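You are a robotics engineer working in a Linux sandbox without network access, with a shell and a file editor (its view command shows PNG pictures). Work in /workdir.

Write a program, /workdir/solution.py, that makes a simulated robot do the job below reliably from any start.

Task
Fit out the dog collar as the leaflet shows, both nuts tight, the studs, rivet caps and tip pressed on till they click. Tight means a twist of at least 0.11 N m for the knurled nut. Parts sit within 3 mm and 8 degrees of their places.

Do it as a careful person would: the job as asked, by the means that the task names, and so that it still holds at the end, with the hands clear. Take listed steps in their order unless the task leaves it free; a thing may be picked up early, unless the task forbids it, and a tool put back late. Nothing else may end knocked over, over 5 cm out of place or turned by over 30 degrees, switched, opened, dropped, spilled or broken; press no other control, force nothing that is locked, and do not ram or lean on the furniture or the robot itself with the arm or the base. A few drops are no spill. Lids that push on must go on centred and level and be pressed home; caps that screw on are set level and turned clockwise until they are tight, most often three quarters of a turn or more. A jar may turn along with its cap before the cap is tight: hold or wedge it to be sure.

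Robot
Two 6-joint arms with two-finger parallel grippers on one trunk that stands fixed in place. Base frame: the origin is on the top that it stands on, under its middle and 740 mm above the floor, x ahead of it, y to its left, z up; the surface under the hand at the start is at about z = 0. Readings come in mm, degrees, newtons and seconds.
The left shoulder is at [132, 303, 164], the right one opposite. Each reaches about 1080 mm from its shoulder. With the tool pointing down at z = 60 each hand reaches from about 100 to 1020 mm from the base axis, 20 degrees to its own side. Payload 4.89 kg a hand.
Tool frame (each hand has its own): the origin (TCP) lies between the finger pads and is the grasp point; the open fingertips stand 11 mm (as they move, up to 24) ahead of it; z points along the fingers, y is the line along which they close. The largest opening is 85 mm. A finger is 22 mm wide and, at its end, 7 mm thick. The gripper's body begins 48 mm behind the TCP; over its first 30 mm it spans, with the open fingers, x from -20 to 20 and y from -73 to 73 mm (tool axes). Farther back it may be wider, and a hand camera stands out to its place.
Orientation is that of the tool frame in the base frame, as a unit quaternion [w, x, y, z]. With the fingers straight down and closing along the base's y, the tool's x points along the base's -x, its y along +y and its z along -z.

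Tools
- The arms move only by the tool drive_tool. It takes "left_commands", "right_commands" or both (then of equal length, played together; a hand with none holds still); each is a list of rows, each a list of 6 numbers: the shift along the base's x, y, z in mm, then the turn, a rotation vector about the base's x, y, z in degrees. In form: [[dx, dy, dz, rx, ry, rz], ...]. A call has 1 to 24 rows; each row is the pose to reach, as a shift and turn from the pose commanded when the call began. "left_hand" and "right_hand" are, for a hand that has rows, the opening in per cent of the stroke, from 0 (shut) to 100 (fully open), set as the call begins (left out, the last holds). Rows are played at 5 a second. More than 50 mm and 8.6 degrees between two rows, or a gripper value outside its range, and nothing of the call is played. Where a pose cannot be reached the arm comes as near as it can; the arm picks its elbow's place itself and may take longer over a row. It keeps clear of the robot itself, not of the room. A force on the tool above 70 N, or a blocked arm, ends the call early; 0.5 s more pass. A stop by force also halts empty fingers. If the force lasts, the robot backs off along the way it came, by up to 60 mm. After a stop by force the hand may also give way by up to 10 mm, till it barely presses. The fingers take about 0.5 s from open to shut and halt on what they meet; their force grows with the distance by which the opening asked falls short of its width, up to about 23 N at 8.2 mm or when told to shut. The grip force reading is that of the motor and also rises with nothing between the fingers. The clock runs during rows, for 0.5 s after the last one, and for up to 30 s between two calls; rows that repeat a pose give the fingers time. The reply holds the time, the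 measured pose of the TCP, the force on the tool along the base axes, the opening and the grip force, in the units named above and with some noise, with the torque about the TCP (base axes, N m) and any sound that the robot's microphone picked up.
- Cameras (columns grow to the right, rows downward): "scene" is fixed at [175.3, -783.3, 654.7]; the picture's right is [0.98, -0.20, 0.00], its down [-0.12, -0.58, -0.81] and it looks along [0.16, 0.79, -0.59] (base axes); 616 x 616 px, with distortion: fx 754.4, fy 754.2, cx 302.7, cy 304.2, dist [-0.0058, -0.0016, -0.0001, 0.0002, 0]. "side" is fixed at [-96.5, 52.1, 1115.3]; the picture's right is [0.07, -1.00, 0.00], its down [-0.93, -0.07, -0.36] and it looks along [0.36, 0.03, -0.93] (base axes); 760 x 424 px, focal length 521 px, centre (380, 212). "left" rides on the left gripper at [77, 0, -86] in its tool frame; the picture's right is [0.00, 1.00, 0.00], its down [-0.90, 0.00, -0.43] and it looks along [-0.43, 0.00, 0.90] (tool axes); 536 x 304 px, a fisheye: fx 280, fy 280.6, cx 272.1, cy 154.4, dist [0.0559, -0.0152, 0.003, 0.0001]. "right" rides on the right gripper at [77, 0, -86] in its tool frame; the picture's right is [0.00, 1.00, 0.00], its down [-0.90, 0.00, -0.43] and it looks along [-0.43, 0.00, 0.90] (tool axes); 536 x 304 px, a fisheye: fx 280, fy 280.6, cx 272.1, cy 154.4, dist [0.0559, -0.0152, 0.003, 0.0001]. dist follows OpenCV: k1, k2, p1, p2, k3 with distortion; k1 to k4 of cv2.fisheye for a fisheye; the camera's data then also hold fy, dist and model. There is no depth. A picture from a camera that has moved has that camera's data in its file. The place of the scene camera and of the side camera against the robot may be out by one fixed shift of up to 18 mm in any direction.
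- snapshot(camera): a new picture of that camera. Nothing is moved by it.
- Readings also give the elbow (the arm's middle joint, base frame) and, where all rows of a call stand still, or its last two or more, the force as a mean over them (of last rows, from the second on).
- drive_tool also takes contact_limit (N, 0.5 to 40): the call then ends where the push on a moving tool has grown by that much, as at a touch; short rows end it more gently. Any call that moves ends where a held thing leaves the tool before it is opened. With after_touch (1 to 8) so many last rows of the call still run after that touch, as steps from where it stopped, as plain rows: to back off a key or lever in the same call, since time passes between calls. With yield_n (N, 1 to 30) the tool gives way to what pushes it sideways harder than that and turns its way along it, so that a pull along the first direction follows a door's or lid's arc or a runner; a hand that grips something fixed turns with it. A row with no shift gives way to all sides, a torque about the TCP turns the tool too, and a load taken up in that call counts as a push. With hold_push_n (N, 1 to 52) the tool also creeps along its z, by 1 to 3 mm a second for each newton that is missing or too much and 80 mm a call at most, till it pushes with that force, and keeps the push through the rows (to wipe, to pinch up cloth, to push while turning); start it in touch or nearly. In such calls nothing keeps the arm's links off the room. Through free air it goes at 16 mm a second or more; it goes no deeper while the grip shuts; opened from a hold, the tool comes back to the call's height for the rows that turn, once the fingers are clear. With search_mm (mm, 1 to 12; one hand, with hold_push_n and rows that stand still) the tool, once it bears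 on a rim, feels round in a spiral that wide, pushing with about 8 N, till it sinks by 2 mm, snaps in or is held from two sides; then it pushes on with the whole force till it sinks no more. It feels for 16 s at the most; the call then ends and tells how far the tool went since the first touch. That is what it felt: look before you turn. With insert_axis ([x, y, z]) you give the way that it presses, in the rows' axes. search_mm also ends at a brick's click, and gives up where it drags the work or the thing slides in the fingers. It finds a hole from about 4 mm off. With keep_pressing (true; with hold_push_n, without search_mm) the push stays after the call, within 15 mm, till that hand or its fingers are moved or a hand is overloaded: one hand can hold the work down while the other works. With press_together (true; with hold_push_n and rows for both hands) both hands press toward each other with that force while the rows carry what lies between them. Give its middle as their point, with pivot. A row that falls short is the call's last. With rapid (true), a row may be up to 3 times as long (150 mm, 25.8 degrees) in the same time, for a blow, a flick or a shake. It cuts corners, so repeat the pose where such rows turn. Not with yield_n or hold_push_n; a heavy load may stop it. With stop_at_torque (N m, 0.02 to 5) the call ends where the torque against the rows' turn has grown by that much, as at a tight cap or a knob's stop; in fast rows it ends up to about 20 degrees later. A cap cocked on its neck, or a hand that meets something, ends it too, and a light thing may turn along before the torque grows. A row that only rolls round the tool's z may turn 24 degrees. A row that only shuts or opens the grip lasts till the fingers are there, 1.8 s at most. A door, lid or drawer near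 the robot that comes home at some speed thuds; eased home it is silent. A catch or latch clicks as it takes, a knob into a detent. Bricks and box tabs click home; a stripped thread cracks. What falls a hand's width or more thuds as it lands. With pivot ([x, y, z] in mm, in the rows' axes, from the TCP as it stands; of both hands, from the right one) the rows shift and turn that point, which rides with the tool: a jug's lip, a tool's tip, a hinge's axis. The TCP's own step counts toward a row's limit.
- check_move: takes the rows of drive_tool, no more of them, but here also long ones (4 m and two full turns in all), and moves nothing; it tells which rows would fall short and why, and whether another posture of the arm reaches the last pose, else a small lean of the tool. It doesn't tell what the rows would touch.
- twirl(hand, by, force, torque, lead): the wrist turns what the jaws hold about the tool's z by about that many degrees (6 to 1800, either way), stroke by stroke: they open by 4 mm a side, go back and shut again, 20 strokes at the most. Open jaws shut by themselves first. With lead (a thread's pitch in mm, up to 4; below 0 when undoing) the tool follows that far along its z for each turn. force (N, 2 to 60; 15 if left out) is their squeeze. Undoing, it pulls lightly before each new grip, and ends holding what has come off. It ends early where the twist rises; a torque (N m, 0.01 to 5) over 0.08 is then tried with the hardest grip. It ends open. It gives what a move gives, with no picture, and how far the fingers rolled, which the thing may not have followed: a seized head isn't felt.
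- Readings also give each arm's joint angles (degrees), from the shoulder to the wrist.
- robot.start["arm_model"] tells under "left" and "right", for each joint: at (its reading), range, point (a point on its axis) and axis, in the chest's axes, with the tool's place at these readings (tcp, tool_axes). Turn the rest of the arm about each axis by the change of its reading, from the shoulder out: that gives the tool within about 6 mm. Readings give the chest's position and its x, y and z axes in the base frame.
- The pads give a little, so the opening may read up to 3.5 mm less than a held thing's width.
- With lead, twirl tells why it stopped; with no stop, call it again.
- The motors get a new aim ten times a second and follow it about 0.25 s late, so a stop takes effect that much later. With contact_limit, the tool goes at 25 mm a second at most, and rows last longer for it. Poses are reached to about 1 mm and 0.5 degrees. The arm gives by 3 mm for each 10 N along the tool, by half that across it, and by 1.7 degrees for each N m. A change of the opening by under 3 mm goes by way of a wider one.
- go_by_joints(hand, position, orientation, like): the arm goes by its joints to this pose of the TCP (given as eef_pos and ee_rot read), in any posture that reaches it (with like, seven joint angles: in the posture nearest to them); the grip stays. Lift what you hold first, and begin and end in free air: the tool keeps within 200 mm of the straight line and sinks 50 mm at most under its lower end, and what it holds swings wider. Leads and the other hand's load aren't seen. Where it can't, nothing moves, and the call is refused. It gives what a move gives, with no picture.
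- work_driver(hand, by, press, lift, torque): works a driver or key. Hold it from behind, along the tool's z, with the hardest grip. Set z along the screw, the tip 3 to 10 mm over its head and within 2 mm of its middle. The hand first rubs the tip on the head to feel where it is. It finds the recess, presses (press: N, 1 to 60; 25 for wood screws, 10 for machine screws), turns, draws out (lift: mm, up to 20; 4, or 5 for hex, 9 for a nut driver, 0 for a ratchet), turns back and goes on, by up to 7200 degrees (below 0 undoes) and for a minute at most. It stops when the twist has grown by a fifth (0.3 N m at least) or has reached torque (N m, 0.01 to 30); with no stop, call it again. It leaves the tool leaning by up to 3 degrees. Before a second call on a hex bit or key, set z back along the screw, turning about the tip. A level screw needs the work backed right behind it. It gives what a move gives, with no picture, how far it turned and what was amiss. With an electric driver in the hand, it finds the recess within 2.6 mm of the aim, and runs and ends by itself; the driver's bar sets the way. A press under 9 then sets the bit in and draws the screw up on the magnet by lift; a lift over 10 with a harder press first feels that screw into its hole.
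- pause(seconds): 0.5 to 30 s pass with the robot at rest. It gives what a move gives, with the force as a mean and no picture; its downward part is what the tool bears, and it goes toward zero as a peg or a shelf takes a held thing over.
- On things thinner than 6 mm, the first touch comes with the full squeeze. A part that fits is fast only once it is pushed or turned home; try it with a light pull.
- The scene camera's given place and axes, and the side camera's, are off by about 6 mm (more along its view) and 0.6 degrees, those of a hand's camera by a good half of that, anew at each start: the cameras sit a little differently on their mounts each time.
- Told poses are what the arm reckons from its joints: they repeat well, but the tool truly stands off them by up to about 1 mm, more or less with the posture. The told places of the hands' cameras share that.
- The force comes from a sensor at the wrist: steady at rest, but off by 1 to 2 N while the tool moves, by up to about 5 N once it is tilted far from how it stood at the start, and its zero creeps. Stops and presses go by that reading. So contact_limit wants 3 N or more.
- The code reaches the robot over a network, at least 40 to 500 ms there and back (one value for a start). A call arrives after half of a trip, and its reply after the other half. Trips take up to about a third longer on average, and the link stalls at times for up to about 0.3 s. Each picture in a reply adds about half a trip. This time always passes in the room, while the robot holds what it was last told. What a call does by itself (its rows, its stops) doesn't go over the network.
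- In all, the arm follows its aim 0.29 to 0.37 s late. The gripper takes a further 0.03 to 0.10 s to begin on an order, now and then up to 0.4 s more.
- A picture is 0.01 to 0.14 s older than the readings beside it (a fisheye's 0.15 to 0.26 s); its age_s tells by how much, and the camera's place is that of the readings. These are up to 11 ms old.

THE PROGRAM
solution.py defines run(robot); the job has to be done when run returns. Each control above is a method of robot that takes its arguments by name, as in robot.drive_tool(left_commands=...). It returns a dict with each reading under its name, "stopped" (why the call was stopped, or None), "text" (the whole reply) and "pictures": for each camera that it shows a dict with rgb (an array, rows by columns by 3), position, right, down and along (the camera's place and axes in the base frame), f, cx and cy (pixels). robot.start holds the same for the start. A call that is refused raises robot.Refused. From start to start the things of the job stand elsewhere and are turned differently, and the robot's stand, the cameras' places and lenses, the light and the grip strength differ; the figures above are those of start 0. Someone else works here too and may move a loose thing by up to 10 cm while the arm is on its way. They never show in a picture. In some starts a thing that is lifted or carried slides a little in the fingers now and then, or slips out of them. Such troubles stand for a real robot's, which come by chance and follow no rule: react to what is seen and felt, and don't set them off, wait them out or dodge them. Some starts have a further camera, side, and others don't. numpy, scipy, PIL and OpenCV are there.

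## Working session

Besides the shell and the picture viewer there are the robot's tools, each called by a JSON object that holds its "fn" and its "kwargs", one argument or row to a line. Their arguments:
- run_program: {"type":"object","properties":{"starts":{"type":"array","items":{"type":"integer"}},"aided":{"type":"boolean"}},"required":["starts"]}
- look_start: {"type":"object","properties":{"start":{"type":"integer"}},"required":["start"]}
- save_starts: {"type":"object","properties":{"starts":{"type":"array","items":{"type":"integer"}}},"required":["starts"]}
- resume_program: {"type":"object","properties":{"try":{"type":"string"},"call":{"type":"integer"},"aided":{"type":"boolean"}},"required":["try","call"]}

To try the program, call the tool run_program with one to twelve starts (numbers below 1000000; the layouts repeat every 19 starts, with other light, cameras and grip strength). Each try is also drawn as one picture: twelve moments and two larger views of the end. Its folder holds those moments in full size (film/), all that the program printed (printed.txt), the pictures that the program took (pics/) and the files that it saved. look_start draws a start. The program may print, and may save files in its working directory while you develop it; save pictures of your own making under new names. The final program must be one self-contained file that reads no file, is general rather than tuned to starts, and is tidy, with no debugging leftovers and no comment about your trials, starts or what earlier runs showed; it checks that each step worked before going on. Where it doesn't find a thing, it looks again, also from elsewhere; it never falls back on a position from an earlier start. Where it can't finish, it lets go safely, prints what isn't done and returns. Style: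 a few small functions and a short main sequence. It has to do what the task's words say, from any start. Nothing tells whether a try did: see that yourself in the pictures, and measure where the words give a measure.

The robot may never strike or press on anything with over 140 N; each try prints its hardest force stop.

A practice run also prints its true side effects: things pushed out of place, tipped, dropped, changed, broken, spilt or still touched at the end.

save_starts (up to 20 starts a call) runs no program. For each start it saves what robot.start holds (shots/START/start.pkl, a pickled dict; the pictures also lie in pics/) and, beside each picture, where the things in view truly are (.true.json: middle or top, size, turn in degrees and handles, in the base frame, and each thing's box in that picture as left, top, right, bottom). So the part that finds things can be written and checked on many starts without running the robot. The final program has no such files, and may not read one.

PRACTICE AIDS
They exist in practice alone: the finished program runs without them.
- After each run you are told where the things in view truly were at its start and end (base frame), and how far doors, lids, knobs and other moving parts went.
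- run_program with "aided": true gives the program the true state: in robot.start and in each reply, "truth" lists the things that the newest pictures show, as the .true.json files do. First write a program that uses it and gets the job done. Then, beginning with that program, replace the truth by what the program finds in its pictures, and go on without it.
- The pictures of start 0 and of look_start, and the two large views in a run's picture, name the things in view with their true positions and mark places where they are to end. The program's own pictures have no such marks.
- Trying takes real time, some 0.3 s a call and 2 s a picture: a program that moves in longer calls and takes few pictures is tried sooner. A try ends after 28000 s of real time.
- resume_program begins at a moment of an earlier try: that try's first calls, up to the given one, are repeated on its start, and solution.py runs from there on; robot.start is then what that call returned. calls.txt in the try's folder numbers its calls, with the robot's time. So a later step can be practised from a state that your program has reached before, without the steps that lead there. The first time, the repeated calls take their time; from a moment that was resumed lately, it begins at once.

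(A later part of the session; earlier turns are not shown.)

```bash
cd /workdir; for d in $(ls -d runs/* | tail -3); do echo $d; cut -c1-150 $d/log.txt | sed 's/stopped in row/STOP/; s/ (right hand).*//' | grep -v '^down\|^lift'; done
```

```text
runs/010_start19
grip 16.6 [241.3, 183.9, 35.6] [ 0.  -0.2 -0.1] F [-0.5, 0.1, 0.1] M [-0.01, -0.08, 0.01] w 30.8 36.8 | 
lower 23.8 [345.6, 233.4, 45.0] [-0.  -0.2  0. ] F [-0.3, 0.4, 0.5] M [-0.05, -0.06, 0.01] w 30.8 36.7 | STOP 12
   TRUE cover tab [346.0, 234.0, 25.0] -90.0 0 [22.0, 27.0]
grip 35.1 [275.5, 65.9, 26.3] [ 0.1 -0.1 -0.1] F [-0.3, 0.6, 1.0] M [-0.07, -0.04, 0.0] w 18.0 36.3 | 
lower 46.5 [345.0, 254.8, 58.6] [ 0.1 -0.1 -0.2] F [0.8, 0.1, 0.3] M [-0.01, 0.09, 0.01] w 18.0 36.6 | STOP 4
stroke 50.2 [344.5, 254.9, 57.7] [ 0.  -0.3  0. ] F [-0.3, 0.9, -1.7] M [-0.11, -0.04, 0.01] w 18.0 36.5 | 
stroke 61.0 [344.5, 254.9, 57.5] [-0.  -0.2  0.1] F [0.2, 0.6, -0.6] M [-0.03, 0.02, 0.0] w 17.7 37.1 | 
stroke 72.3 [344.9, 255.2, 56.8] [-0.3 -0.2  0. ] F [0.9, 0.4, -0.5] M [-0.04, 0.13, 0.03] w 17.7 36.8 | 
stroke 83.2 [344.6, 254.9, 55.8] [-0.2 -0.1  0. ] F [-0.3, 0.4, 0.2] M [-0.06, -0.06, 0.02] w 18.0 37.3 | 
stroke 94.2 [344.7, 255.2, 55.9] [-0.2 -0.1 -0.1] F [0.2, 0.9, 0.5] M [-0.1, 0.04, 0.01] w 17.7 36.9 | 
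stroke 104.9 [344.8, 254.7, 54.9] [-0.3 -0.   0. ] F [-1.1, -0.4, 0.2] M [0.05, -0.12, 0.01] w 17.7 36.4 | 
   TRUE knurled nut [345.0, 254.0, 33.0] -172.0 0 [28.0, 38.0]
twist30 115.6 [345.0, 254.8, 54.4] [-0.3  0.1  0.1] F [0.5, 0.3, -0.2] M [-0.06, 0.07, -0.01] w 18.0 36.8 | 
twist30 118.6 [345.0, 254.7, 54.3] [-0.2  0.2  0. ] F [-0.7, 0.0, 0.1] M [-0.02, -0.09, -0.03] w 18.0 36.7 | 
twist30 121.6 [345.0, 254.6, 54.3] [0.  0.3 0.1] F [-0.2, 0.4, -0.3] M [-0.08, -0.04, -0.02] w 18.0 36.6 | 
twist30 124.6 [345.0, 254.6, 54.2] [0.2 0.2 0. ] F [-0.1, 0.0, 0.3] M [-0.01, -0.02, -0.03] w 18.0 36.7 | 
twist30 127.8 [344.9, 254.5, 54.1] [0.2 0.1 0.2] F [0.8, 0.1, -0.1] M [-0.01, 0.13, -0.02] w 18.0 37.0 | 
twist8 130.6 [344.9, 254.5, 54.1] [ 0.4  0.1 -0.1] F [0.0, 0.9, 0.9] M [-0.13, 0.02, 0.0] w 18.0 36.7 | 
twist8 133.4 [344.9, 254.5, 54.1] [ 0.4 -0.1 -0. ] F [-0.1, 0.0, 0.0] M [-0.01, 0.0, -0.02] w 18.0 36.8 | 
   TRUE knurled nut [345.0, 254.0, 33.0] 22.0 0 [28.0, 38.0]
twist8 136.7 [344.8, 254.5, 54.1] [ 0.4 -0.1  0. ] F [0.2, -0.6, -0.3] M [0.06, 0.02, -0.01] w 18.0 36.5 | 
twist8 139.5 [344.8, 254.5, 54.1] [ 0.3 -0.2  0.2] F [0.2, -0.3, -0.4] M [0.03, 0.03, -0.01] w 18.0 37.5 | 
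   TRUE knurled nut [345.0, 254.0, 33.0] 6.0 0 [27.0, 38.0]
twist8 142.9 [344.8, 254.5, 54.0] [ 0.3 -0.2 -0.1] F [0.6, 0.4, -0.2] M [-0.04, 0.1, 0.0] w 18.0 36.8 | 
twist8 145.7 [344.8, 254.5, 54.0] [ 0.4 -0.2  0. ] F [0.3, 0.4, 0.4] M [-0.04, 0.06, -0.01] w 18.0 37.1 | 
   TRUE knurled nut [345.0, 254.0, 33.0] -10.0 0 [27.0, 38.0]
twist8 149.1 [344.8, 254.6, 54.0] [ 0.4 -0.2 -0. ] F [0.0, 0.7, -0.1] M [-0.08, -0.01, -0.02] w 18.0 37.2 | 
twist8 151.9 [344.8, 254.6, 54.0] [ 0.3 -0.2 -0.1] F [0.3, 0.2, -0.2] M [-0.04, 0.04, 0.01] w 18.0 36.6 | 
   TRUE knurled nut [345.0, 254.0, 33.0] -26.0 0 [27.0, 38.0]
twist8 155.1 [344.7, 254.6, 54.0] [ 0.3 -0.4  0. ] F [0.1, 0.5, 0.1] M [-0.05, 0.04, -0.02] w 18.0 36.9 | 
twist8 157.9 [344.7, 254.6, 54.0] [ 0.3 -0.4 -0. ] F [-0.3, 0.3, -0.5] M [-0.06, -0.03, 0.04] w 18.0 36.6 | 
   TRUE knurled nut [345.0, 254.0, 33.0] -42.0 0 [27.0, 38.0]
twist8 161.1 [344.7, 254.6, 53.9] [ 0.2 -0.4 -0. ] F [-0.5, 0.4, -0.1] M [-0.08, -0.06, 0.02] w 18.0 36.2 | 
twist8 163.9 [344.8, 254.6, 54.1] [ 0.2 -0.4 -0.1] F [0.3, -0.6, -0.4] M [0.13, 0.04, 0.03] w 18.0 36.4 | 
   TRUE knurled nut [345.0, 254.0, 33.0] -58.0 0 [28.0, 38.0]
twist8 167.2 [344.8, 254.7, 54.0] [ 0.1 -0.4 -0.1] F [0.2, 0.6, 0.1] M [-0.01, 0.03, 0.02] w 18.0 37.1 | 
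twist8 170.0 [344.9, 254.7, 54.0] [-0.  -0.4 -0.2] F [0.0, 0.4, -0.8] M [-0.05, -0.02, 0.04] w 17.7 37.2 | 
   TRUE knurled nut [346.0, 254.0, 33.0] -64.0 0 [27.0, 38.0]
twist8 173.2 [344.9, 254.7, 54.0] [-0.1 -0.5 -0.4] F [0.0, 0.5, -0.4] M [-0.05, 0.01, 0.06] w 17.2 36.4 | 
twist8 176.0 [344.9, 254.8, 54.0] [-0.1 -0.5 -0.3] F [0.4, -0.2, -0.2] M [0.07, 0.06, 0.09] w 17.7 37.4 | 
   TRUE knurled nut [346.0, 254.0, 33.0] -75.0 0 [27.0, 38.0]
twist8 179.3 [344.9, 254.9, 54.0] [-0.2 -0.4 -0.3] F [0.2, 1.1, 0.3] M [-0.11, 0.04, 0.1] w 17.7 36.5 | 
twist8 182.1 [344.9, 254.9, 54.0] [-0.1 -0.3 -0.2] F [0.0, 0.2, -0.2] M [-0.03, -0.01, 0.07] w 18.0 36.9 | 
   TRUE knurled nut [346.0, 254.0, 33.0] -80.0 0 [27.0, 38.0]
twist8 185.3 [344.9, 254.9, 54.0] [-0.2 -0.3 -0.1] F [0.3, 1.0, 0.1] M [-0.13, 0.03, 0.07] w 17.7 37.3 | 
twist8 188.1 [345.0, 254.9, 54.0] [-0.3 -0.2 -0.1] F [0.3, 0.5, -0.3] M [-0.02, 0.07, 0.07] w 17.2 37.4 | 
   TRUE knurled nut [345.0, 254.0, 33.0] -80.0 0 [27.0, 38.0]
runs/010_start38
grip 14.8 [200.8, 323.1, 31.8] [ 0.   0.  -0.2] F [-0.6, -0.9, -0.4] M [0.12, -0.07, 0.02] w 44.0 22.1 | 
   TRUE buckle [201.0, 323.0, 50.0] -85.0 0 [48.0, 53.0]
   TRUE buckle [344.0, 289.0, 31.0] -90.0 0 [28.0, 33.0]
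lower 23.3 [344.9, 289.9, 39.3] [0.1 0.2 0.2] F [-0.7, -0.2, 0.0] M [0.06, -0.1, 0.02] w 44.0 21.6 | STOP 9
open 24.4 [344.9, 289.9, 39.3] [0.1 0.2 0.2] F [0.1, -0.5, 0.2] M [0.07, 0.04, 0.0] w 54.1 0.1 | 
   TRUE buckle [344.0, 289.0, 20.0] -90.0 0 [17.0, 22.0]
grip 32.0 [206.3, 265.4, 31.8] [-0.1 -0.1 -0.2] F [-0.1, -0.5, -0.1] M [0.06, -0.01, -0.01] w 44.0 22.0 | 
   TRUE lead ring [206.0, 259.0, 50.0] -85.0 0 [48.0, 53.0]
   TRUE parts rest [208.0, 241.0, 7.0] -85.0 0 [0.0, 13.0]
   TRUE lead ring [345.0, 178.0, 31.0] -90.0 0 [28.0, 33.0]
lower 39.8 [345.4, 185.5, 35.7] [-0.1 -0.1 -0.2] F [-0.5, -0.5, 0.1] M [0.08, -0.03, 0.02] w 44.0 21.4 | STOP 9
open 40.9 [345.4, 185.5, 35.7] [-0.1 -0.1 -0.2] F [-0.1, -0.5, -0.2] M [0.07, 0.0, 0.04] w 54.1 0.0 | 
   TRUE lead ring [345.0, 179.0, 20.0] -90.0 0 [17.0, 22.0]
grip 47.9 [185.8, 179.3, 35.0] [ 0.1 -0.4 -0.1] F [0.0, -0.6, 0.8] M [0.07, 0.01, 0.01] w 24.0 21.5 | 
   TRUE name plate [186.0, 179.0, 49.0] -85.0 0 [48.0, 51.0]
   TRUE name plate [345.0, 20.0, 32.0] -90.0 0 [30.0, 34.0]
   TRUE collar strap [345.0, 48.0, 22.0] -90.0 0 [12.0, 33.0]
lower 55.8 [345.0, 20.4, 41.3] [-0.2 -0.2  0.2] F [0.1, 0.3, 0.0] M [-0.02, 0.03, 0.01] w 24.0 21.9 | STOP 9
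open 56.9 [345.0, 20.3, 41.3] [-0.2 -0.2  0.2] F [-0.3, 0.1, -0.3] M [-0.01, -0.03, 0.01] w 33.9 0.3 | 
   TRUE name plate [345.0, 20.0, 19.0] -90.0 0 [17.0, 20.0]
   TRUE collar strap [345.0, 48.0, 22.0] -90.0 0 [12.0, 33.0]
grip 63.5 [260.0, 29.7, 26.0] [-0.2  0.  -0.1] F [0.1, -0.8, 0.1] M [0.11, 0.04, 0.01] w 12.0 21.8 | 
   TRUE rivet cap [260.0, 29.0, 40.0] 140.0 1 [35.0, 45.0]
   TRUE rivet cap [345.0, 52.0, 33.0] 140.0 1 [28.0, 38.0]
   TRUE collar strap [345.0, 48.0, 22.0] -90.0 0 [12.0, 33.0]
lower 68.5 [345.4, 52.8, 47.9] [ 0.  -0.2 -0.1] F [-0.5, -0.1, 0.0] M [0.0, -0.07, 0.01] w 12.0 21.5 | 
press 69.6 [345.4, 52.6, 46.9] [ 0.  -0.2 -0.1] F [0.0, 0.3, 0.5] M [-0.05, 0.01, 0.01] w 12.0 22.0 | 
press 70.7 [345.4, 52.6, 46.8] [ 0.  -0.2 -0.1] F [-0.3, -0.3, 2.9] M [0.01, -0.01, 0.02] w 12.0 21.9 | 
press 71.8 [345.6, 52.7, 46.6] [ 0.  -0.2 -0.1] F [-1.0, -1.2, 7.7] M [-0.02, 0.03, 0.02] w 12.0 22.1 | 
press 72.9 [345.3, 52.3, 45.7] [ 0.  -0.2 -0.1] F [-1.4, -0.8, 7.5] M [-0.1, 0.05, 0.02] w 12.0 21.9 | heard: snap
   TRUE rivet cap [345.0, 52.0, 25.0] 140.0 0 [20.0, 30.0]
   TRUE collar strap [345.0, 48.0, 22.0] -90.0 0 [12.0, 33.0]
   TRUE rivet cap [345.0, 52.0, 25.0] 140.0 0 [20.0, 30.0]
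   TRUE collar strap [345.0, 48.0, 22.0] -90.0 0 [12.0, 33.0]
runs/010_start57
grip 34.8 [249.3, -103.2, 25.9] [ 0.1 -0.1  0. ] F [-0.8, 0.5, 0.9] M [-0.08, -0.1, 0.01] w 38.0 38.4 | 
   TRUE strap tip [248.0, -104.0, 40.0] -149.0 11 [30.0, 49.0]
   TRUE strap tip [344.0, -201.0, 32.0] -90.0 0 [26.0, 38.0]
lower 42.3 [345.5, -196.0, 43.8] [0.2 0.1 0. ] F [-0.1, 0.8, 1.4] M [-0.1, -0.04, 0.02] w 38.0 37.7 | STOP 8
   TRUE strap tip [345.0, -201.0, 24.0] -90.0 0 [17.0, 30.0]
press 43.7 [345.5, -196.0, 43.7] [ 0.2 -0.   0. ] F [-0.7, 1.1, 3.6] M [-0.18, -0.03, 0.01] w 38.0 38.0 | 
press 44.9 [345.7, -196.0, 43.7] [ 0.2 -0.   0. ] F [-1.3, 0.9, 6.5] M [-0.18, -0.02, 0.0] w 38.0 38.2 | 
press 46.0 [345.9, -195.7, 43.3] [ 0.2 -0.   0. ] F [-2.8, -0.1, 12.5] M [-0.14, -0.05, 0.0] w 38.0 37.2 | 
press 47.1 [346.1, -195.4, 43.3] [ 0.1 -0.2  0. ] F [-1.5, -0.9, 14.8] M [-0.17, -0.07, -0.01] w 38.0 38.5 | 
   TRUE strap tip [346.0, -201.0, 23.0] -90.0 0 [17.0, 29.0]
   TRUE strap tip [346.0, -200.0, 24.0] -90.0 18 [13.0, 35.0]
grip 64.7 [221.0, -41.0, 26.3] [0.1 1.  0.1] F [-0.8, -0.1, 0.4] M [0.03, -0.11, 0.01] w 14.3 38.1 | 
   TRUE stone stud [200.0, -2.0, 7.0] 117.0 0 [0.0, 13.0]
   TRUE stone stud [221.0, -41.0, 7.0] 167.0 0 [0.0, 13.0]
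grip 71.3 [417.7, -0.2, 26.0] [0.1 0.9 0.1] F [-0.1, 0.4, 0.8] M [-0.05, -0.02, 0.0] w 14.0 37.6 | 
   TRUE stone stud [461.0, 14.0, 7.0] 129.0 0 [0.0, 13.0]
   TRUE cone stud [417.0, 1.0, 9.0] 155.0 0 [0.0, 18.0]
grip 77.9 [259.6, 29.8, 26.0] [0.1 0.9 0.2] F [-0.4, 0.0, 0.8] M [0.01, -0.05, 0.0] w 12.0 38.1 | 
   TRUE knurled nut [276.0, 66.0, 5.0] 92.0 0 [0.0, 11.0]
   TRUE rivet cap [260.0, 30.0, 5.0] 141.0 0 [0.0, 10.0]
```

```bash
cd /workdir && ls && cat base.py
```

```text
ba.pkl
ba.py
ba2.pkl
base.py
cam.py
explore1.py
explore2.py
explore3.py
explore4.py
explore5.py
explore6.py
explore7.py
pics
runs
shots
solution.py
start0
t1.py
tile.py
v
import numpy as np, cv2, pickle, time
from scipy.spatial.transform import Rotation as Rot
from PIL import Image

def q2R(q): return Rot.from_quat([q[1],q[2],q[3],q[0]]).as_matrix()
def R2q(R): q=Rot.from_matrix(R).as_quat(); return [float(q[3]),float(q[0]),float(q[1]),float(q[2])]
DOWN=np.diag([-1.,1,-1])
def pose(yaw=0,pitch=0):
    return Rot.from_euler('z',yaw,degrees=True).as_matrix()@Rot.from_euler('y',pitch,degrees=True).as_matrix()@DOWN
def tiplen(w): return 11+np.sqrt(57**2-(w/2-6)**2)-43.8
class Arm:
    def __init__(s,robot,side):
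        s.r=robot; s.side=side; s.take(robot.start); s.sync(); s.yaw=np.degrees(np.arctan2(-s.R[0,1],s.R[1,1])); s.pitch=0
    def take(s,r):
        s.last=r; s.p=np.array(r[s.side+'_eef_pos'],float); s.R=q2R(r[s.side+'_ee_rot']); s.F=np.array(r[s.side+'_force']); s.w=r[s.side+'_width']; return r
    def sync(s): s.cp=s.p.copy(); s.cR=s.R.copy()
    def drive(s,rows,hand=None,**kw):
        a={s.side+'_commands':[list(map(float,r)) for r in rows]}
        if hand is not None: a[s.side+'_hand']=float(hand)/.85
        r=s.take(s.r.drive_tool(**a,**kw))
        s.cp=s.cp+rows[-1][:3]; s.cR=Rot.from_rotvec(rows[-1][3:],degrees=True).as_matrix()@s.cR
        if r['stopped'] or 'hold_push_n' in kw or 'out of reach' in r['text']: s.sync()
        return r
    def move(s,p=None,yaw=None,pitch=0,step=45,hand=None,hold=0,**kw):
        p=s.cp if p is None else np.array(p,float); yaw=s.yaw if yaw is None else yaw
        p0=s.cp.copy(); n=int(max(1,np.ceil(np.linalg.norm(p-p0)/step),np.ceil(np.hypot(yaw-s.yaw,pitch-s.pitch)/7.5)))
        ts=[min(1,(i+1)/n) for i in range(n+hold)]
        for k in range(0,len(ts),20):
            rows=[np.r_[p0+(p-p0)*t-s.cp,Rot.from_matrix(pose(s.yaw+(yaw-s.yaw)*t,s.pitch+(pitch-s.pitch)*t)@s.cR.T).as_rotvec(degrees=True)] for t in ts[k:k+20]]
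            r=s.drive(rows,hand,**kw)
            if r['stopped']: break
        s.yaw=yaw; s.pitch=pitch
        return r
    def exact(s,p,yaw=None,pitch=0):
        s.move(p,yaw,pitch,hold=1)
        for _ in range(2):
            e=np.array(p)-s.p
            if np.hypot(*e[:2])<.45 and abs(e[2])<.6: break
            s.drive([np.r_[e*.8,0,0,0]]*2)
    def by(s,d,n=1,hold=0,**kw): return s.drive([np.r_[np.array(d)*min(1,(i+1)/n),0,0,0] for i in range(n+hold)],**kw)
    def grip(s,w): return s.drive([np.zeros(6)],hand=w)
    def snap(s,name):
        r=s.r.snapshot(camera=s.side); pic=r['pictures'][s.side]
        r=dict(r); r['reading']={k:v for k,v in s.last.items() if k!='truth'}
        pickle.dump(r,open(name+'.pkl','wb')); Image.fromarray(pic['rgb']).save(name+'.png')
        s.truth=r.get('truth'); return pic
    def near(s,d=30):
        for t in s.truth or []:
            if np.hypot(*(np.array(t['centre'][:2])-s.p[:2]))<d: log('   TRUE',t['name'],t['centre'],t['yaw'],t['tilt'],t['foot_top_z'])
    def brief(s,tag=''):
        r=s.last; k=s.side
        extra=[l for l in r['text'].split('\n') if not l.startswith(('clock','left_','right_','chest','left joints','right joints'))]
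        log(tag,r['clock'],r[k+'_eef_pos'],np.round(Rot.from_matrix(s.R@pose(s.yaw,s.pitch).T).as_rotvec(degrees=True),1),'F',r[k+'_force'],'M',r[k+'_moment'],'w',r[k+'_width'],r[k+'_grasp_force'],'|',' / '.join(extra))
def log(*a):
    print(*a,file=open('log.txt','a'))
```

```bash
cd /workdir && cat cam.py && cat explore7.py && cat tile.py && ls runs
```

```text
import numpy as np, cv2, pickle
from scipy.spatial.transform import Rotation as Rot
def ortho_R(M):
    u,_,vt=np.linalg.svd(M); return u@vt
class Cam:
    def __init__(s,pic,corr=None):
        s.rgb=pic['rgb']; s.C=np.array(pic['position'],float)
        s.R=ortho_R(np.array([pic['right'],pic['down'],pic['along']]).T)
        if corr is not None:
            s.C=s.C+s.R@corr[:3]; s.R=s.R@Rot.from_rotvec(corr[3:6],degrees=True).as_matrix()
        s.f=np.array([pic['f'],pic.get('fy',pic['f'])]); s.c=np.array([pic['cx'],pic['cy']]); s.k=np.array(pic['dist'][:4])
    def project(s,P):
        q=(np.asarray(P,float)-s.C)@s.R
        r=np.maximum(np.hypot(q[...,0],q[...,1]),1e-9); t=np.arctan2(r,q[...,2]); t2=t*t; k=s.k
        td=t*(1+t2*(k[0]+t2*(k[1]+t2*(k[2]+t2*k[3]))))
        return q[...,:2]*(td/r)[...,None]*s.f+s.c
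    def ray(s,uv):
        m=(np.asarray(uv,float)-s.c)/s.f; td=np.maximum(np.linalg.norm(m,axis=-1),1e-9); t=td.copy(); k=s.k
        for _ in range(8):
            t2=t*t; t=td/(1+t2*(k[0]+t2*(k[1]+t2*(k[2]+t2*k[3]))))
        d=np.concatenate([m*(np.sin(t)/td)[...,None],np.cos(t)[...,None]],-1)
        return d@s.R.T
    def at_z(s,uv,z):
        d=s.ray(uv); return s.C+d*((z-s.C[2])/d[...,2])[...,None]
    def plan(s,c,z,w,h,res):
        # picture: right = -y, up = +x
        u,v=np.meshgrid((np.arange(int(w/res))+.5)*res-w/2,(np.arange(int(h/res))+.5)*res-h/2)
        P=np.stack([c[0]-v,c[1]-u,np.full_like(u,z)],-1); m=s.project(P).astype(np.float32)
        return cv2.remap(s.rgb,m[...,0],m[...,1],cv2.INTER_CUBIC)
def load(f,corr=None):
    r=pickle.load(open(f,'rb')); c=Cam(list(r['pictures'].values())[0],corr); c.r=r; return c
def grid(im,c,w,h,res,step=10):
    im=im.copy()
    for y in np.arange(np.ceil((c[1]-w/2)/step)*step,c[1]+w/2,step):
        u=int(round((c[1]-y+w/2)/res-.5)); cv2.line(im,(u,0),(u,8),(255,255,255),1); cv2.putText(im,str(int(y)),(u-12,20),0,.35,(255,255,0))
    for x in np.arange(np.ceil((c[0]-h/2)/step)*step,c[0]+h/2,step):
        v=int(round((c[0]-x+h/2)/res-.5)); cv2.line(im,(0,v),(8,v),(255,255,255),1); cv2.putText(im,str(int(x)),(10,v+4),0,.35,(255,255,0))
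    return im
def save(f,im): cv2.imwrite(f,np.ascontiguousarray(im[...,::-1]))

def prism(poly,z0,z1):
    poly=np.asarray(poly,float); return np.vstack([np.c_[poly,np.full(len(poly),z)] for z in (z0,z1)])
def box(u0,u1,v0,v1,z0,z1): return prism([(u0,v0),(u1,v0),(u1,v1),(u0,v1)],z0,z1)
def lathe(u,v,prof,n=24):
    a=np.arange(n)*2*np.pi/n
    return np.vstack([np.c_[u+r*np.cos(a),v+r*np.sin(a),np.full(n,z)] for r,z in prof])
def rrect(u0,u1,hw,r):
    a=np.radians(np.linspace(0,90,5)); P=[]
    for k,(cu,cv) in enumerate([(u1-r,hw-r),(u0+r,hw-r),(u0+r,r-hw),(u1-r,r-hw)]):
        P+=list(np.c_[cu+r*np.cos(a+k*np.pi/2),cv+r*np.sin(a+k*np.pi/2)])
    return np.array(P)
def flat(C,V): d=V-C; return d[:,:2]/np.abs(d[:,2:])*100
def hull_samples(C,V,spacing):
    q=flat(C,V); h=cv2.convexHull(q.astype(np.float32),returnPoints=False)[:,0]; h2=np.roll(h,-1)
    L=np.linalg.norm(V[h2]-V[h],axis=1); cum=np.r_[0,np.cumsum(L)]
    s=np.arange(spacing/2,cum[-1],spacing); k=np.searchsorted(cum,s)-1
    return h[k],h2[k],((s-cum[k])/L[k])[:,None],q[h]
def inside(q,poly,margin=0):
    e=np.roll(poly,-1,0)-poly; e/=np.maximum(np.linalg.norm(e,axis=1,keepdims=True),1e-9)
    cr=e[:,0]*(q[:,None,1]-poly[:,1])-e[:,1]*(q[:,None,0]-poly[:,0])
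    return (cr>-margin).all(1)
def features(rgb):
    f=np.sqrt(rgb.astype(np.float32)+4); m=f.mean(2,keepdims=True)
    return np.concatenate([m*0.5,(f-m)*2],2)
def find_edges(F,uv,n,rng):
    t=np.arange(-rng-1.5,rng+1.51,0.5); tan=np.c_[-n[:,1],n[:,0]]
    prof=0
    for k in (-1,0,1):
        m=(uv[:,None]+t[None,:,None]*n[:,None]+k*tan[:,None]).astype(np.float32)
        prof=prof+cv2.remap(F,m[...,0],m[...,1],cv2.INTER_CUBIC)/3
    g=np.linalg.norm(prof[:,4:]-prof[:,:-4],axis=2); tt=t[2:-2]
    sc=g*np.exp(-.5*(tt/(rng*.9))**2); pk=np.zeros_like(g,bool); pk[:,1:-1]=(g[:,1:-1]>=g[:,2:])&(g[:,1:-1]>g[:,:-2])
    i=np.clip(np.argmax(sc*pk,1),1,len(tt)-2); r=np.arange(len(i))
    a,b,c=g[r,i-1],g[r,i],g[r,i+1]
    off=tt[i]+.25*np.clip((a-c)/np.minimum(a-2*b+c,-1e-6),-1,1)
    return off,b*pk[r,i]
def overlay(cam,pts,scale=3,col=(255,0,255),im=None):
    if im is None: im=cv2.resize(cam.rgb,None,fx=scale,fy=scale,interpolation=cv2.INTER_CUBIC)
    for p in pts:
        x,y=int(round((p[0]+.5)*scale-.5)),int(round((p[1]+.5)*scale-.5))
        if 0<=x<im.shape[1] and 0<=y<im.shape[0]: im[y:y+2,x:x+2]=col
    return im
def S(u,v=0): return np.array([345.2+v,50.1-u])
def pick(A,xy,d,tipz,yaw=0,pitch=0,extra=14,ask=0):
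    p=np.array([*xy,tipz])-pose(yaw,pitch)[:,2]*tiplen(d)
    A.move([*p[:2],75],yaw,pitch,hand=d+extra); A.exact(p,yaw,pitch); A.brief('down'); A.grip(ask); A.brief('grip'); A.by([0,0,35]); A.brief('lift')
def park(A):
    g=1 if A.side=='left' else -1; B=np.array([60,420*g])
    A.move([*A.cp[:2],max(A.cp[2],330)])
    d=A.cp[:2]-B; r0=np.hypot(*d); a0=np.degrees(np.arctan2(d[1],d[0])); z0=A.cp[2]; y0=A.yaw
    a1=-g*128; y1=-g*90
    for t in (.34,.67,1):
        a=np.radians(a0+(a1-a0)*t); r=r0+(220-r0)*min(1,2*t)
        A.move([*(B+r*np.array([np.cos(a),np.sin(a)])),z0+(540-z0)*min(1,2*t)],y0+(y1-y0)*t)
def lower(A,z,fmax=6,step=1.5):
    A.move([*A.cp[:2],z],A.yaw,A.pitch,step=step,contact_limit=fmax); A.brief('lower')
def roll(A,deg,step=23,**kw):
    n=int(np.ceil(abs(deg)/step)); r=A.drive([[0,0,0,0,0,deg*(i+1)/n] for i in range(n)],**kw)
    j=A.last['right_joint angles']; A.yaw=j[0]-j[6]; return r
def press(A,name):
    for i in range(8):
        A.by([0,0,-1.3],1,1); A.brief('press')
        if 'snap' in A.last['text'] or A.F[2]>14: break
    A.snap('on_'+name); A.near(15)
def expA(R):
    pick(R,(241,184),31,12,95)
    R.move([*S(-183),70],90); R.exact([*S(-183),60]); lower(R,tiplen(31)+19); R.grip(42); R.move([*S(-183),75]); R.snap('after_t'); R.near()
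    pick(R,(276,66),18,2,0)
    R.move([*S(-205),75],215); R.exact([*S(-205),62]); lower(R,50,4); p=R.p.copy()
    for k in range(6):
        roll(R,-320,hand=0); R.brief('stroke')
        R.grip(26); roll(R,320); R.move(p-[0,0,.71*(k+1)],215); R.grip(0)
    R.snap('e'); R.near(10)
    for i in range(5): roll(R,-30); R.take(R.r.pause(seconds=1)); R.brief('twist30')
    for i in range(20):
        roll(R,-8); R.take(R.r.pause(seconds=1)); R.brief('twist8')
        if i%2: R.snap('f'); R.near(10)
def expB(R):
    pick(R,(201,323),44,10,95,extra=10); R.snap('held_b'); R.near()
    R.move([*S(-239),70],90); R.exact([*S(-239),47]); R.snap('above_b'); R.near(); lower(R,tiplen(44)+13,4); R.grip(54); R.brief('open'); R.move([*S(-239),75]); R.snap('after_b'); R.near()
    pick(R,(205.5,265),44,10,95,extra=10); R.snap('held_r'); R.near()
    R.move([*S(-135),70],90); R.exact([*S(-135),47]); R.snap('above_r'); R.near(); lower(R,tiplen(44)+13,4); R.grip(54); R.brief('open'); R.move([*S(-135),75]); R.snap('after_r'); R.near()
    pick(R,(186,179),24,11.5,95); R.snap('held_p'); R.near()
    R.move([*S(30),70],90); R.exact([*S(30),52]); R.snap('above_p'); R.near(); lower(R,tiplen(24)+15,4); R.grip(34); R.brief('open'); R.move([*S(30),75]); R.snap('after_p'); R.near()
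    pick(R,(260,30),12,2); R.snap('held_c'); R.near()
    R.move([*S(-2),70],0); R.exact([*S(-2),54]); R.snap('above_c'); R.near(); lower(R,48,4); press(R,'c'); R.grip(24); R.move([*S(-2),75]); R.snap('after_c'); R.near(10)
def expC(R):
    c=np.array([248,-104]); n=np.array([np.cos(np.radians(-149)),np.sin(np.radians(-149))])
    for k,(y,pt) in enumerate([(31,0),(31,30),(121,0),(121,-35),(195,0),(-59,0),(-59,-35)]):
        R.move([*c,45],y,pt,hold=1); R.snap(f'tip{k}')
    R.move([*c,70],-59)
    pick(R,c-6*n,38,3.4,31,-11); R.snap('held_t'); R.near()
    R.move([*S(246),70],90); R.exact([*S(246),52]); R.snap('above_t'); R.near(); lower(R,30,4); R.snap('touch_t'); R.near(); press(R,'t'); R.grip(48); R.move([*S(246),75]); R.snap('after_t'); R.near(20)
    for k,(y,pt) in enumerate([(0,0),(0,-35),(0,25)]):
        R.move([*S(246),50],y,pt,hold=1); R.snap(f'tipon{k}')
    R.move([*S(246),80],0)
    for xy,d in (((221,-41),15),((418,0),14),((260,30),12)):
        pick(R,xy,d,2); R.grip(40); R.snap('drop'); R.near(60)
def run(robot):
    R=Arm(robot,'right'); L=Arm(robot,'left')
    f=robot.start['pictures']['scene']['f']
    if f!=786.6: park(L)
    R.move([345,60,150],0)
    {778.1:expA,823.4:expB,786.6:expC}[f](R)
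import sys
from PIL import Image, ImageDraw
def tile(files,out,cols=2,scale=1.5,rot=True):
    ims=[Image.open(f).convert('RGB') for f in files]
    w,h=ims[0].size; w=int(w*scale); h=int(h*scale)
    W=Image.new('RGB',(w*cols,h*((len(ims)+cols-1)//cols)))
    for i,im in enumerate(ims):
        im=(im.rotate(180) if rot else im).resize((w,h),Image.LANCZOS); ImageDraw.Draw(im).text((4,4),files[i].split('/')[-1],fill='yellow')
        W.paste(im,((i%cols)*w,(i//cols)*h))
    W.save(out)
if __name__=='__main__':
    tile(sys.argv[4:],sys.argv[1],int(sys.argv[2]),float(sys.argv[3]))
002_start0
003_start0
004_start0
005_start0
006_start0
007_start0
008_start0
010_start19
010_start38
010_start57
```

```bash
cd /workdir && ls runs/010_start57 && cat runs/010_start57/log.txt | cut -c1-260 && python tile.py v/tip.png 2 1.6 runs/010_start57/tip0.png runs/010_start57/tip1.png runs/010_start57/tip2.png runs/010_start57/tip3.png runs/010_start57/tip5.png runs/010_start57/tip6.png && python tile.py v/tip2.png 2 1.6 runs/010_start57/held_t.png runs/010_start57/above_t.png runs/010_start57/touch_t.png runs/010_start57/after_t.png runs/010_start57/tipon0.png runs/010_start57/tipon1.png
```

```text
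above_t.pkl
above_t.png
after_t.pkl
after_t.png
calls.txt
drop.pkl
drop.png
film
film.png
held_t.pkl
held_t.png
log.txt
on_t.pkl
on_t.png
pics
printed.txt
solution.py
tip0.pkl
tip0.png
tip1.pkl
tip1.png
tip2.pkl
tip2.png
tip3.pkl
tip3.png
tip4.pkl
tip4.png
tip5.pkl
tip5.png
tip6.pkl
tip6.png
tipon0.pkl
tipon0.png
tipon1.pkl
tipon1.png
tipon2.pkl
tipon2.png
touch_t.pkl
touch_t.png
down 33.1 [249.3, -103.3, 25.9] [ 0.1 -0.1  0. ] F [-0.9, 0.2, 0.9] M [-0.05, -0.12, 0.01] w 52.0 0.0 | 
grip 34.8 [249.3, -103.2, 25.9] [ 0.1 -0.1  0. ] F [-0.8, 0.5, 0.9] M [-0.08, -0.1, 0.01] w 38.0 38.4 | 
lift 35.9 [249.1, -103.1, 60.6] [0. 0. 0.] F [-0.7, 0.5, 0.2] M [-0.09, -0.1, -0.01] w 38.0 37.6 | 
   TRUE strap tip [248.0, -104.0, 40.0] -149.0 11 [30.0, 49.0]
   TRUE strap tip [344.0, -201.0, 32.0] -90.0 0 [26.0, 38.0]
lower 42.3 [345.5, -196.0, 43.8] [0.2 0.1 0. ] F [-0.1, 0.8, 1.4] M [-0.1, -0.04, 0.02] w 38.0 37.7 | stopped in row 8 (right hand): the force on the tool changed by as much as was asked; the commanded pose now lies on the row's line, as far along as the tool 
   TRUE strap tip [345.0, -201.0, 24.0] -90.0 0 [17.0, 30.0]
press 43.7 [345.5, -196.0, 43.7] [ 0.2 -0.   0. ] F [-0.7, 1.1, 3.6] M [-0.18, -0.03, 0.01] w 38.0 38.0 | 
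press 44.9 [345.7, -196.0, 43.7] [ 0.2 -0.   0. ] F [-1.3, 0.9, 6.5] M [-0.18, -0.02, 0.0] w 38.0 38.2 | 
press 46.0 [345.9, -195.7, 43.3] [ 0.2 -0.   0. ] F [-2.8, -0.1, 12.5] M [-0.14, -0.05, 0.0] w 38.0 37.2 | 
press 47.1 [346.1, -195.4, 43.3] [ 0.1 -0.2  0. ] F [-1.5, -0.9, 14.8] M [-0.17, -0.07, -0.01] w 38.0 38.5 | 
   TRUE strap tip [346.0, -201.0, 23.0] -90.0 0 [17.0, 29.0]
   TRUE strap tip [346.0, -200.0, 24.0] -90.0 18 [13.0, 35.0]
down 63.6 [221.0, -41.0, 26.3] [0.1 1.  0.1] F [-1.2, 0.1, 0.6] M [-0.01, -0.17, 0.01] w 29.1 0.1 | 
grip 64.7 [221.0, -41.0, 26.3] [0.1 1.  0.1] F [-0.8, -0.1, 0.4] M [0.03, -0.11, 0.01] w 14.3 38.1 | 
lift 65.6 [221.0, -40.9, 62.1] [0.2 0.9 0.1] F [0.1, 0.2, 0.3] M [-0.01, 0.01, -0.03] w 14.3 37.7 | 
   TRUE stone stud [200.0, -2.0, 7.0] 117.0 0 [0.0, 13.0]
   TRUE stone stud [221.0, -41.0, 7.0] 167.0 0 [0.0, 13.0]
down 70.1 [417.7, -0.2, 26.0] [0.1 0.9 0.1] F [-0.3, 0.3, 0.7] M [-0.04, -0.05, 0.0] w 28.3 0.0 | 
grip 71.3 [417.7, -0.2, 26.0] [0.1 0.9 0.1] F [-0.1, 0.4, 0.8] M [-0.05, -0.02, 0.0] w 14.0 37.6 | 
lift 72.3 [417.9, 0.3, 61.1] [0.1 0.9 0.2] F [-0.5, 0.1, -0.1] M [0.01, -0.06, -0.02] w 14.0 37.9 | 
   TRUE stone stud [461.0, 14.0, 7.0] 129.0 0 [0.0, 13.0]
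   TRUE cone stud [417.0, 1.0, 9.0] 155.0 0 [0.0, 18.0]
down 76.8 [259.6, 29.8, 26.0] [0.1 1.  0.2] F [-0.1, 0.1, 0.7] M [-0.01, 0.0, 0.01] w 26.5 0.1 | 
grip 77.9 [259.6, 29.8, 26.0] [0.1 0.9 0.2] F [-0.4, 0.0, 0.8] M [0.01, -0.05, 0.0] w 12.0 38.1 | 
lift 78.8 [259.8, 29.8, 61.3] [0.1 1.  0.2] F [-1.1, 0.0, 0.4] M [0.01, -0.15, -0.02] w 12.0 37.8 | 
   TRUE knurled nut [276.0, 66.0, 5.0] 92.0 0 [0.0, 11.0]
   TRUE rivet cap [260.0, 30.0, 5.0] 141.0 0 [0.0, 10.0]
```

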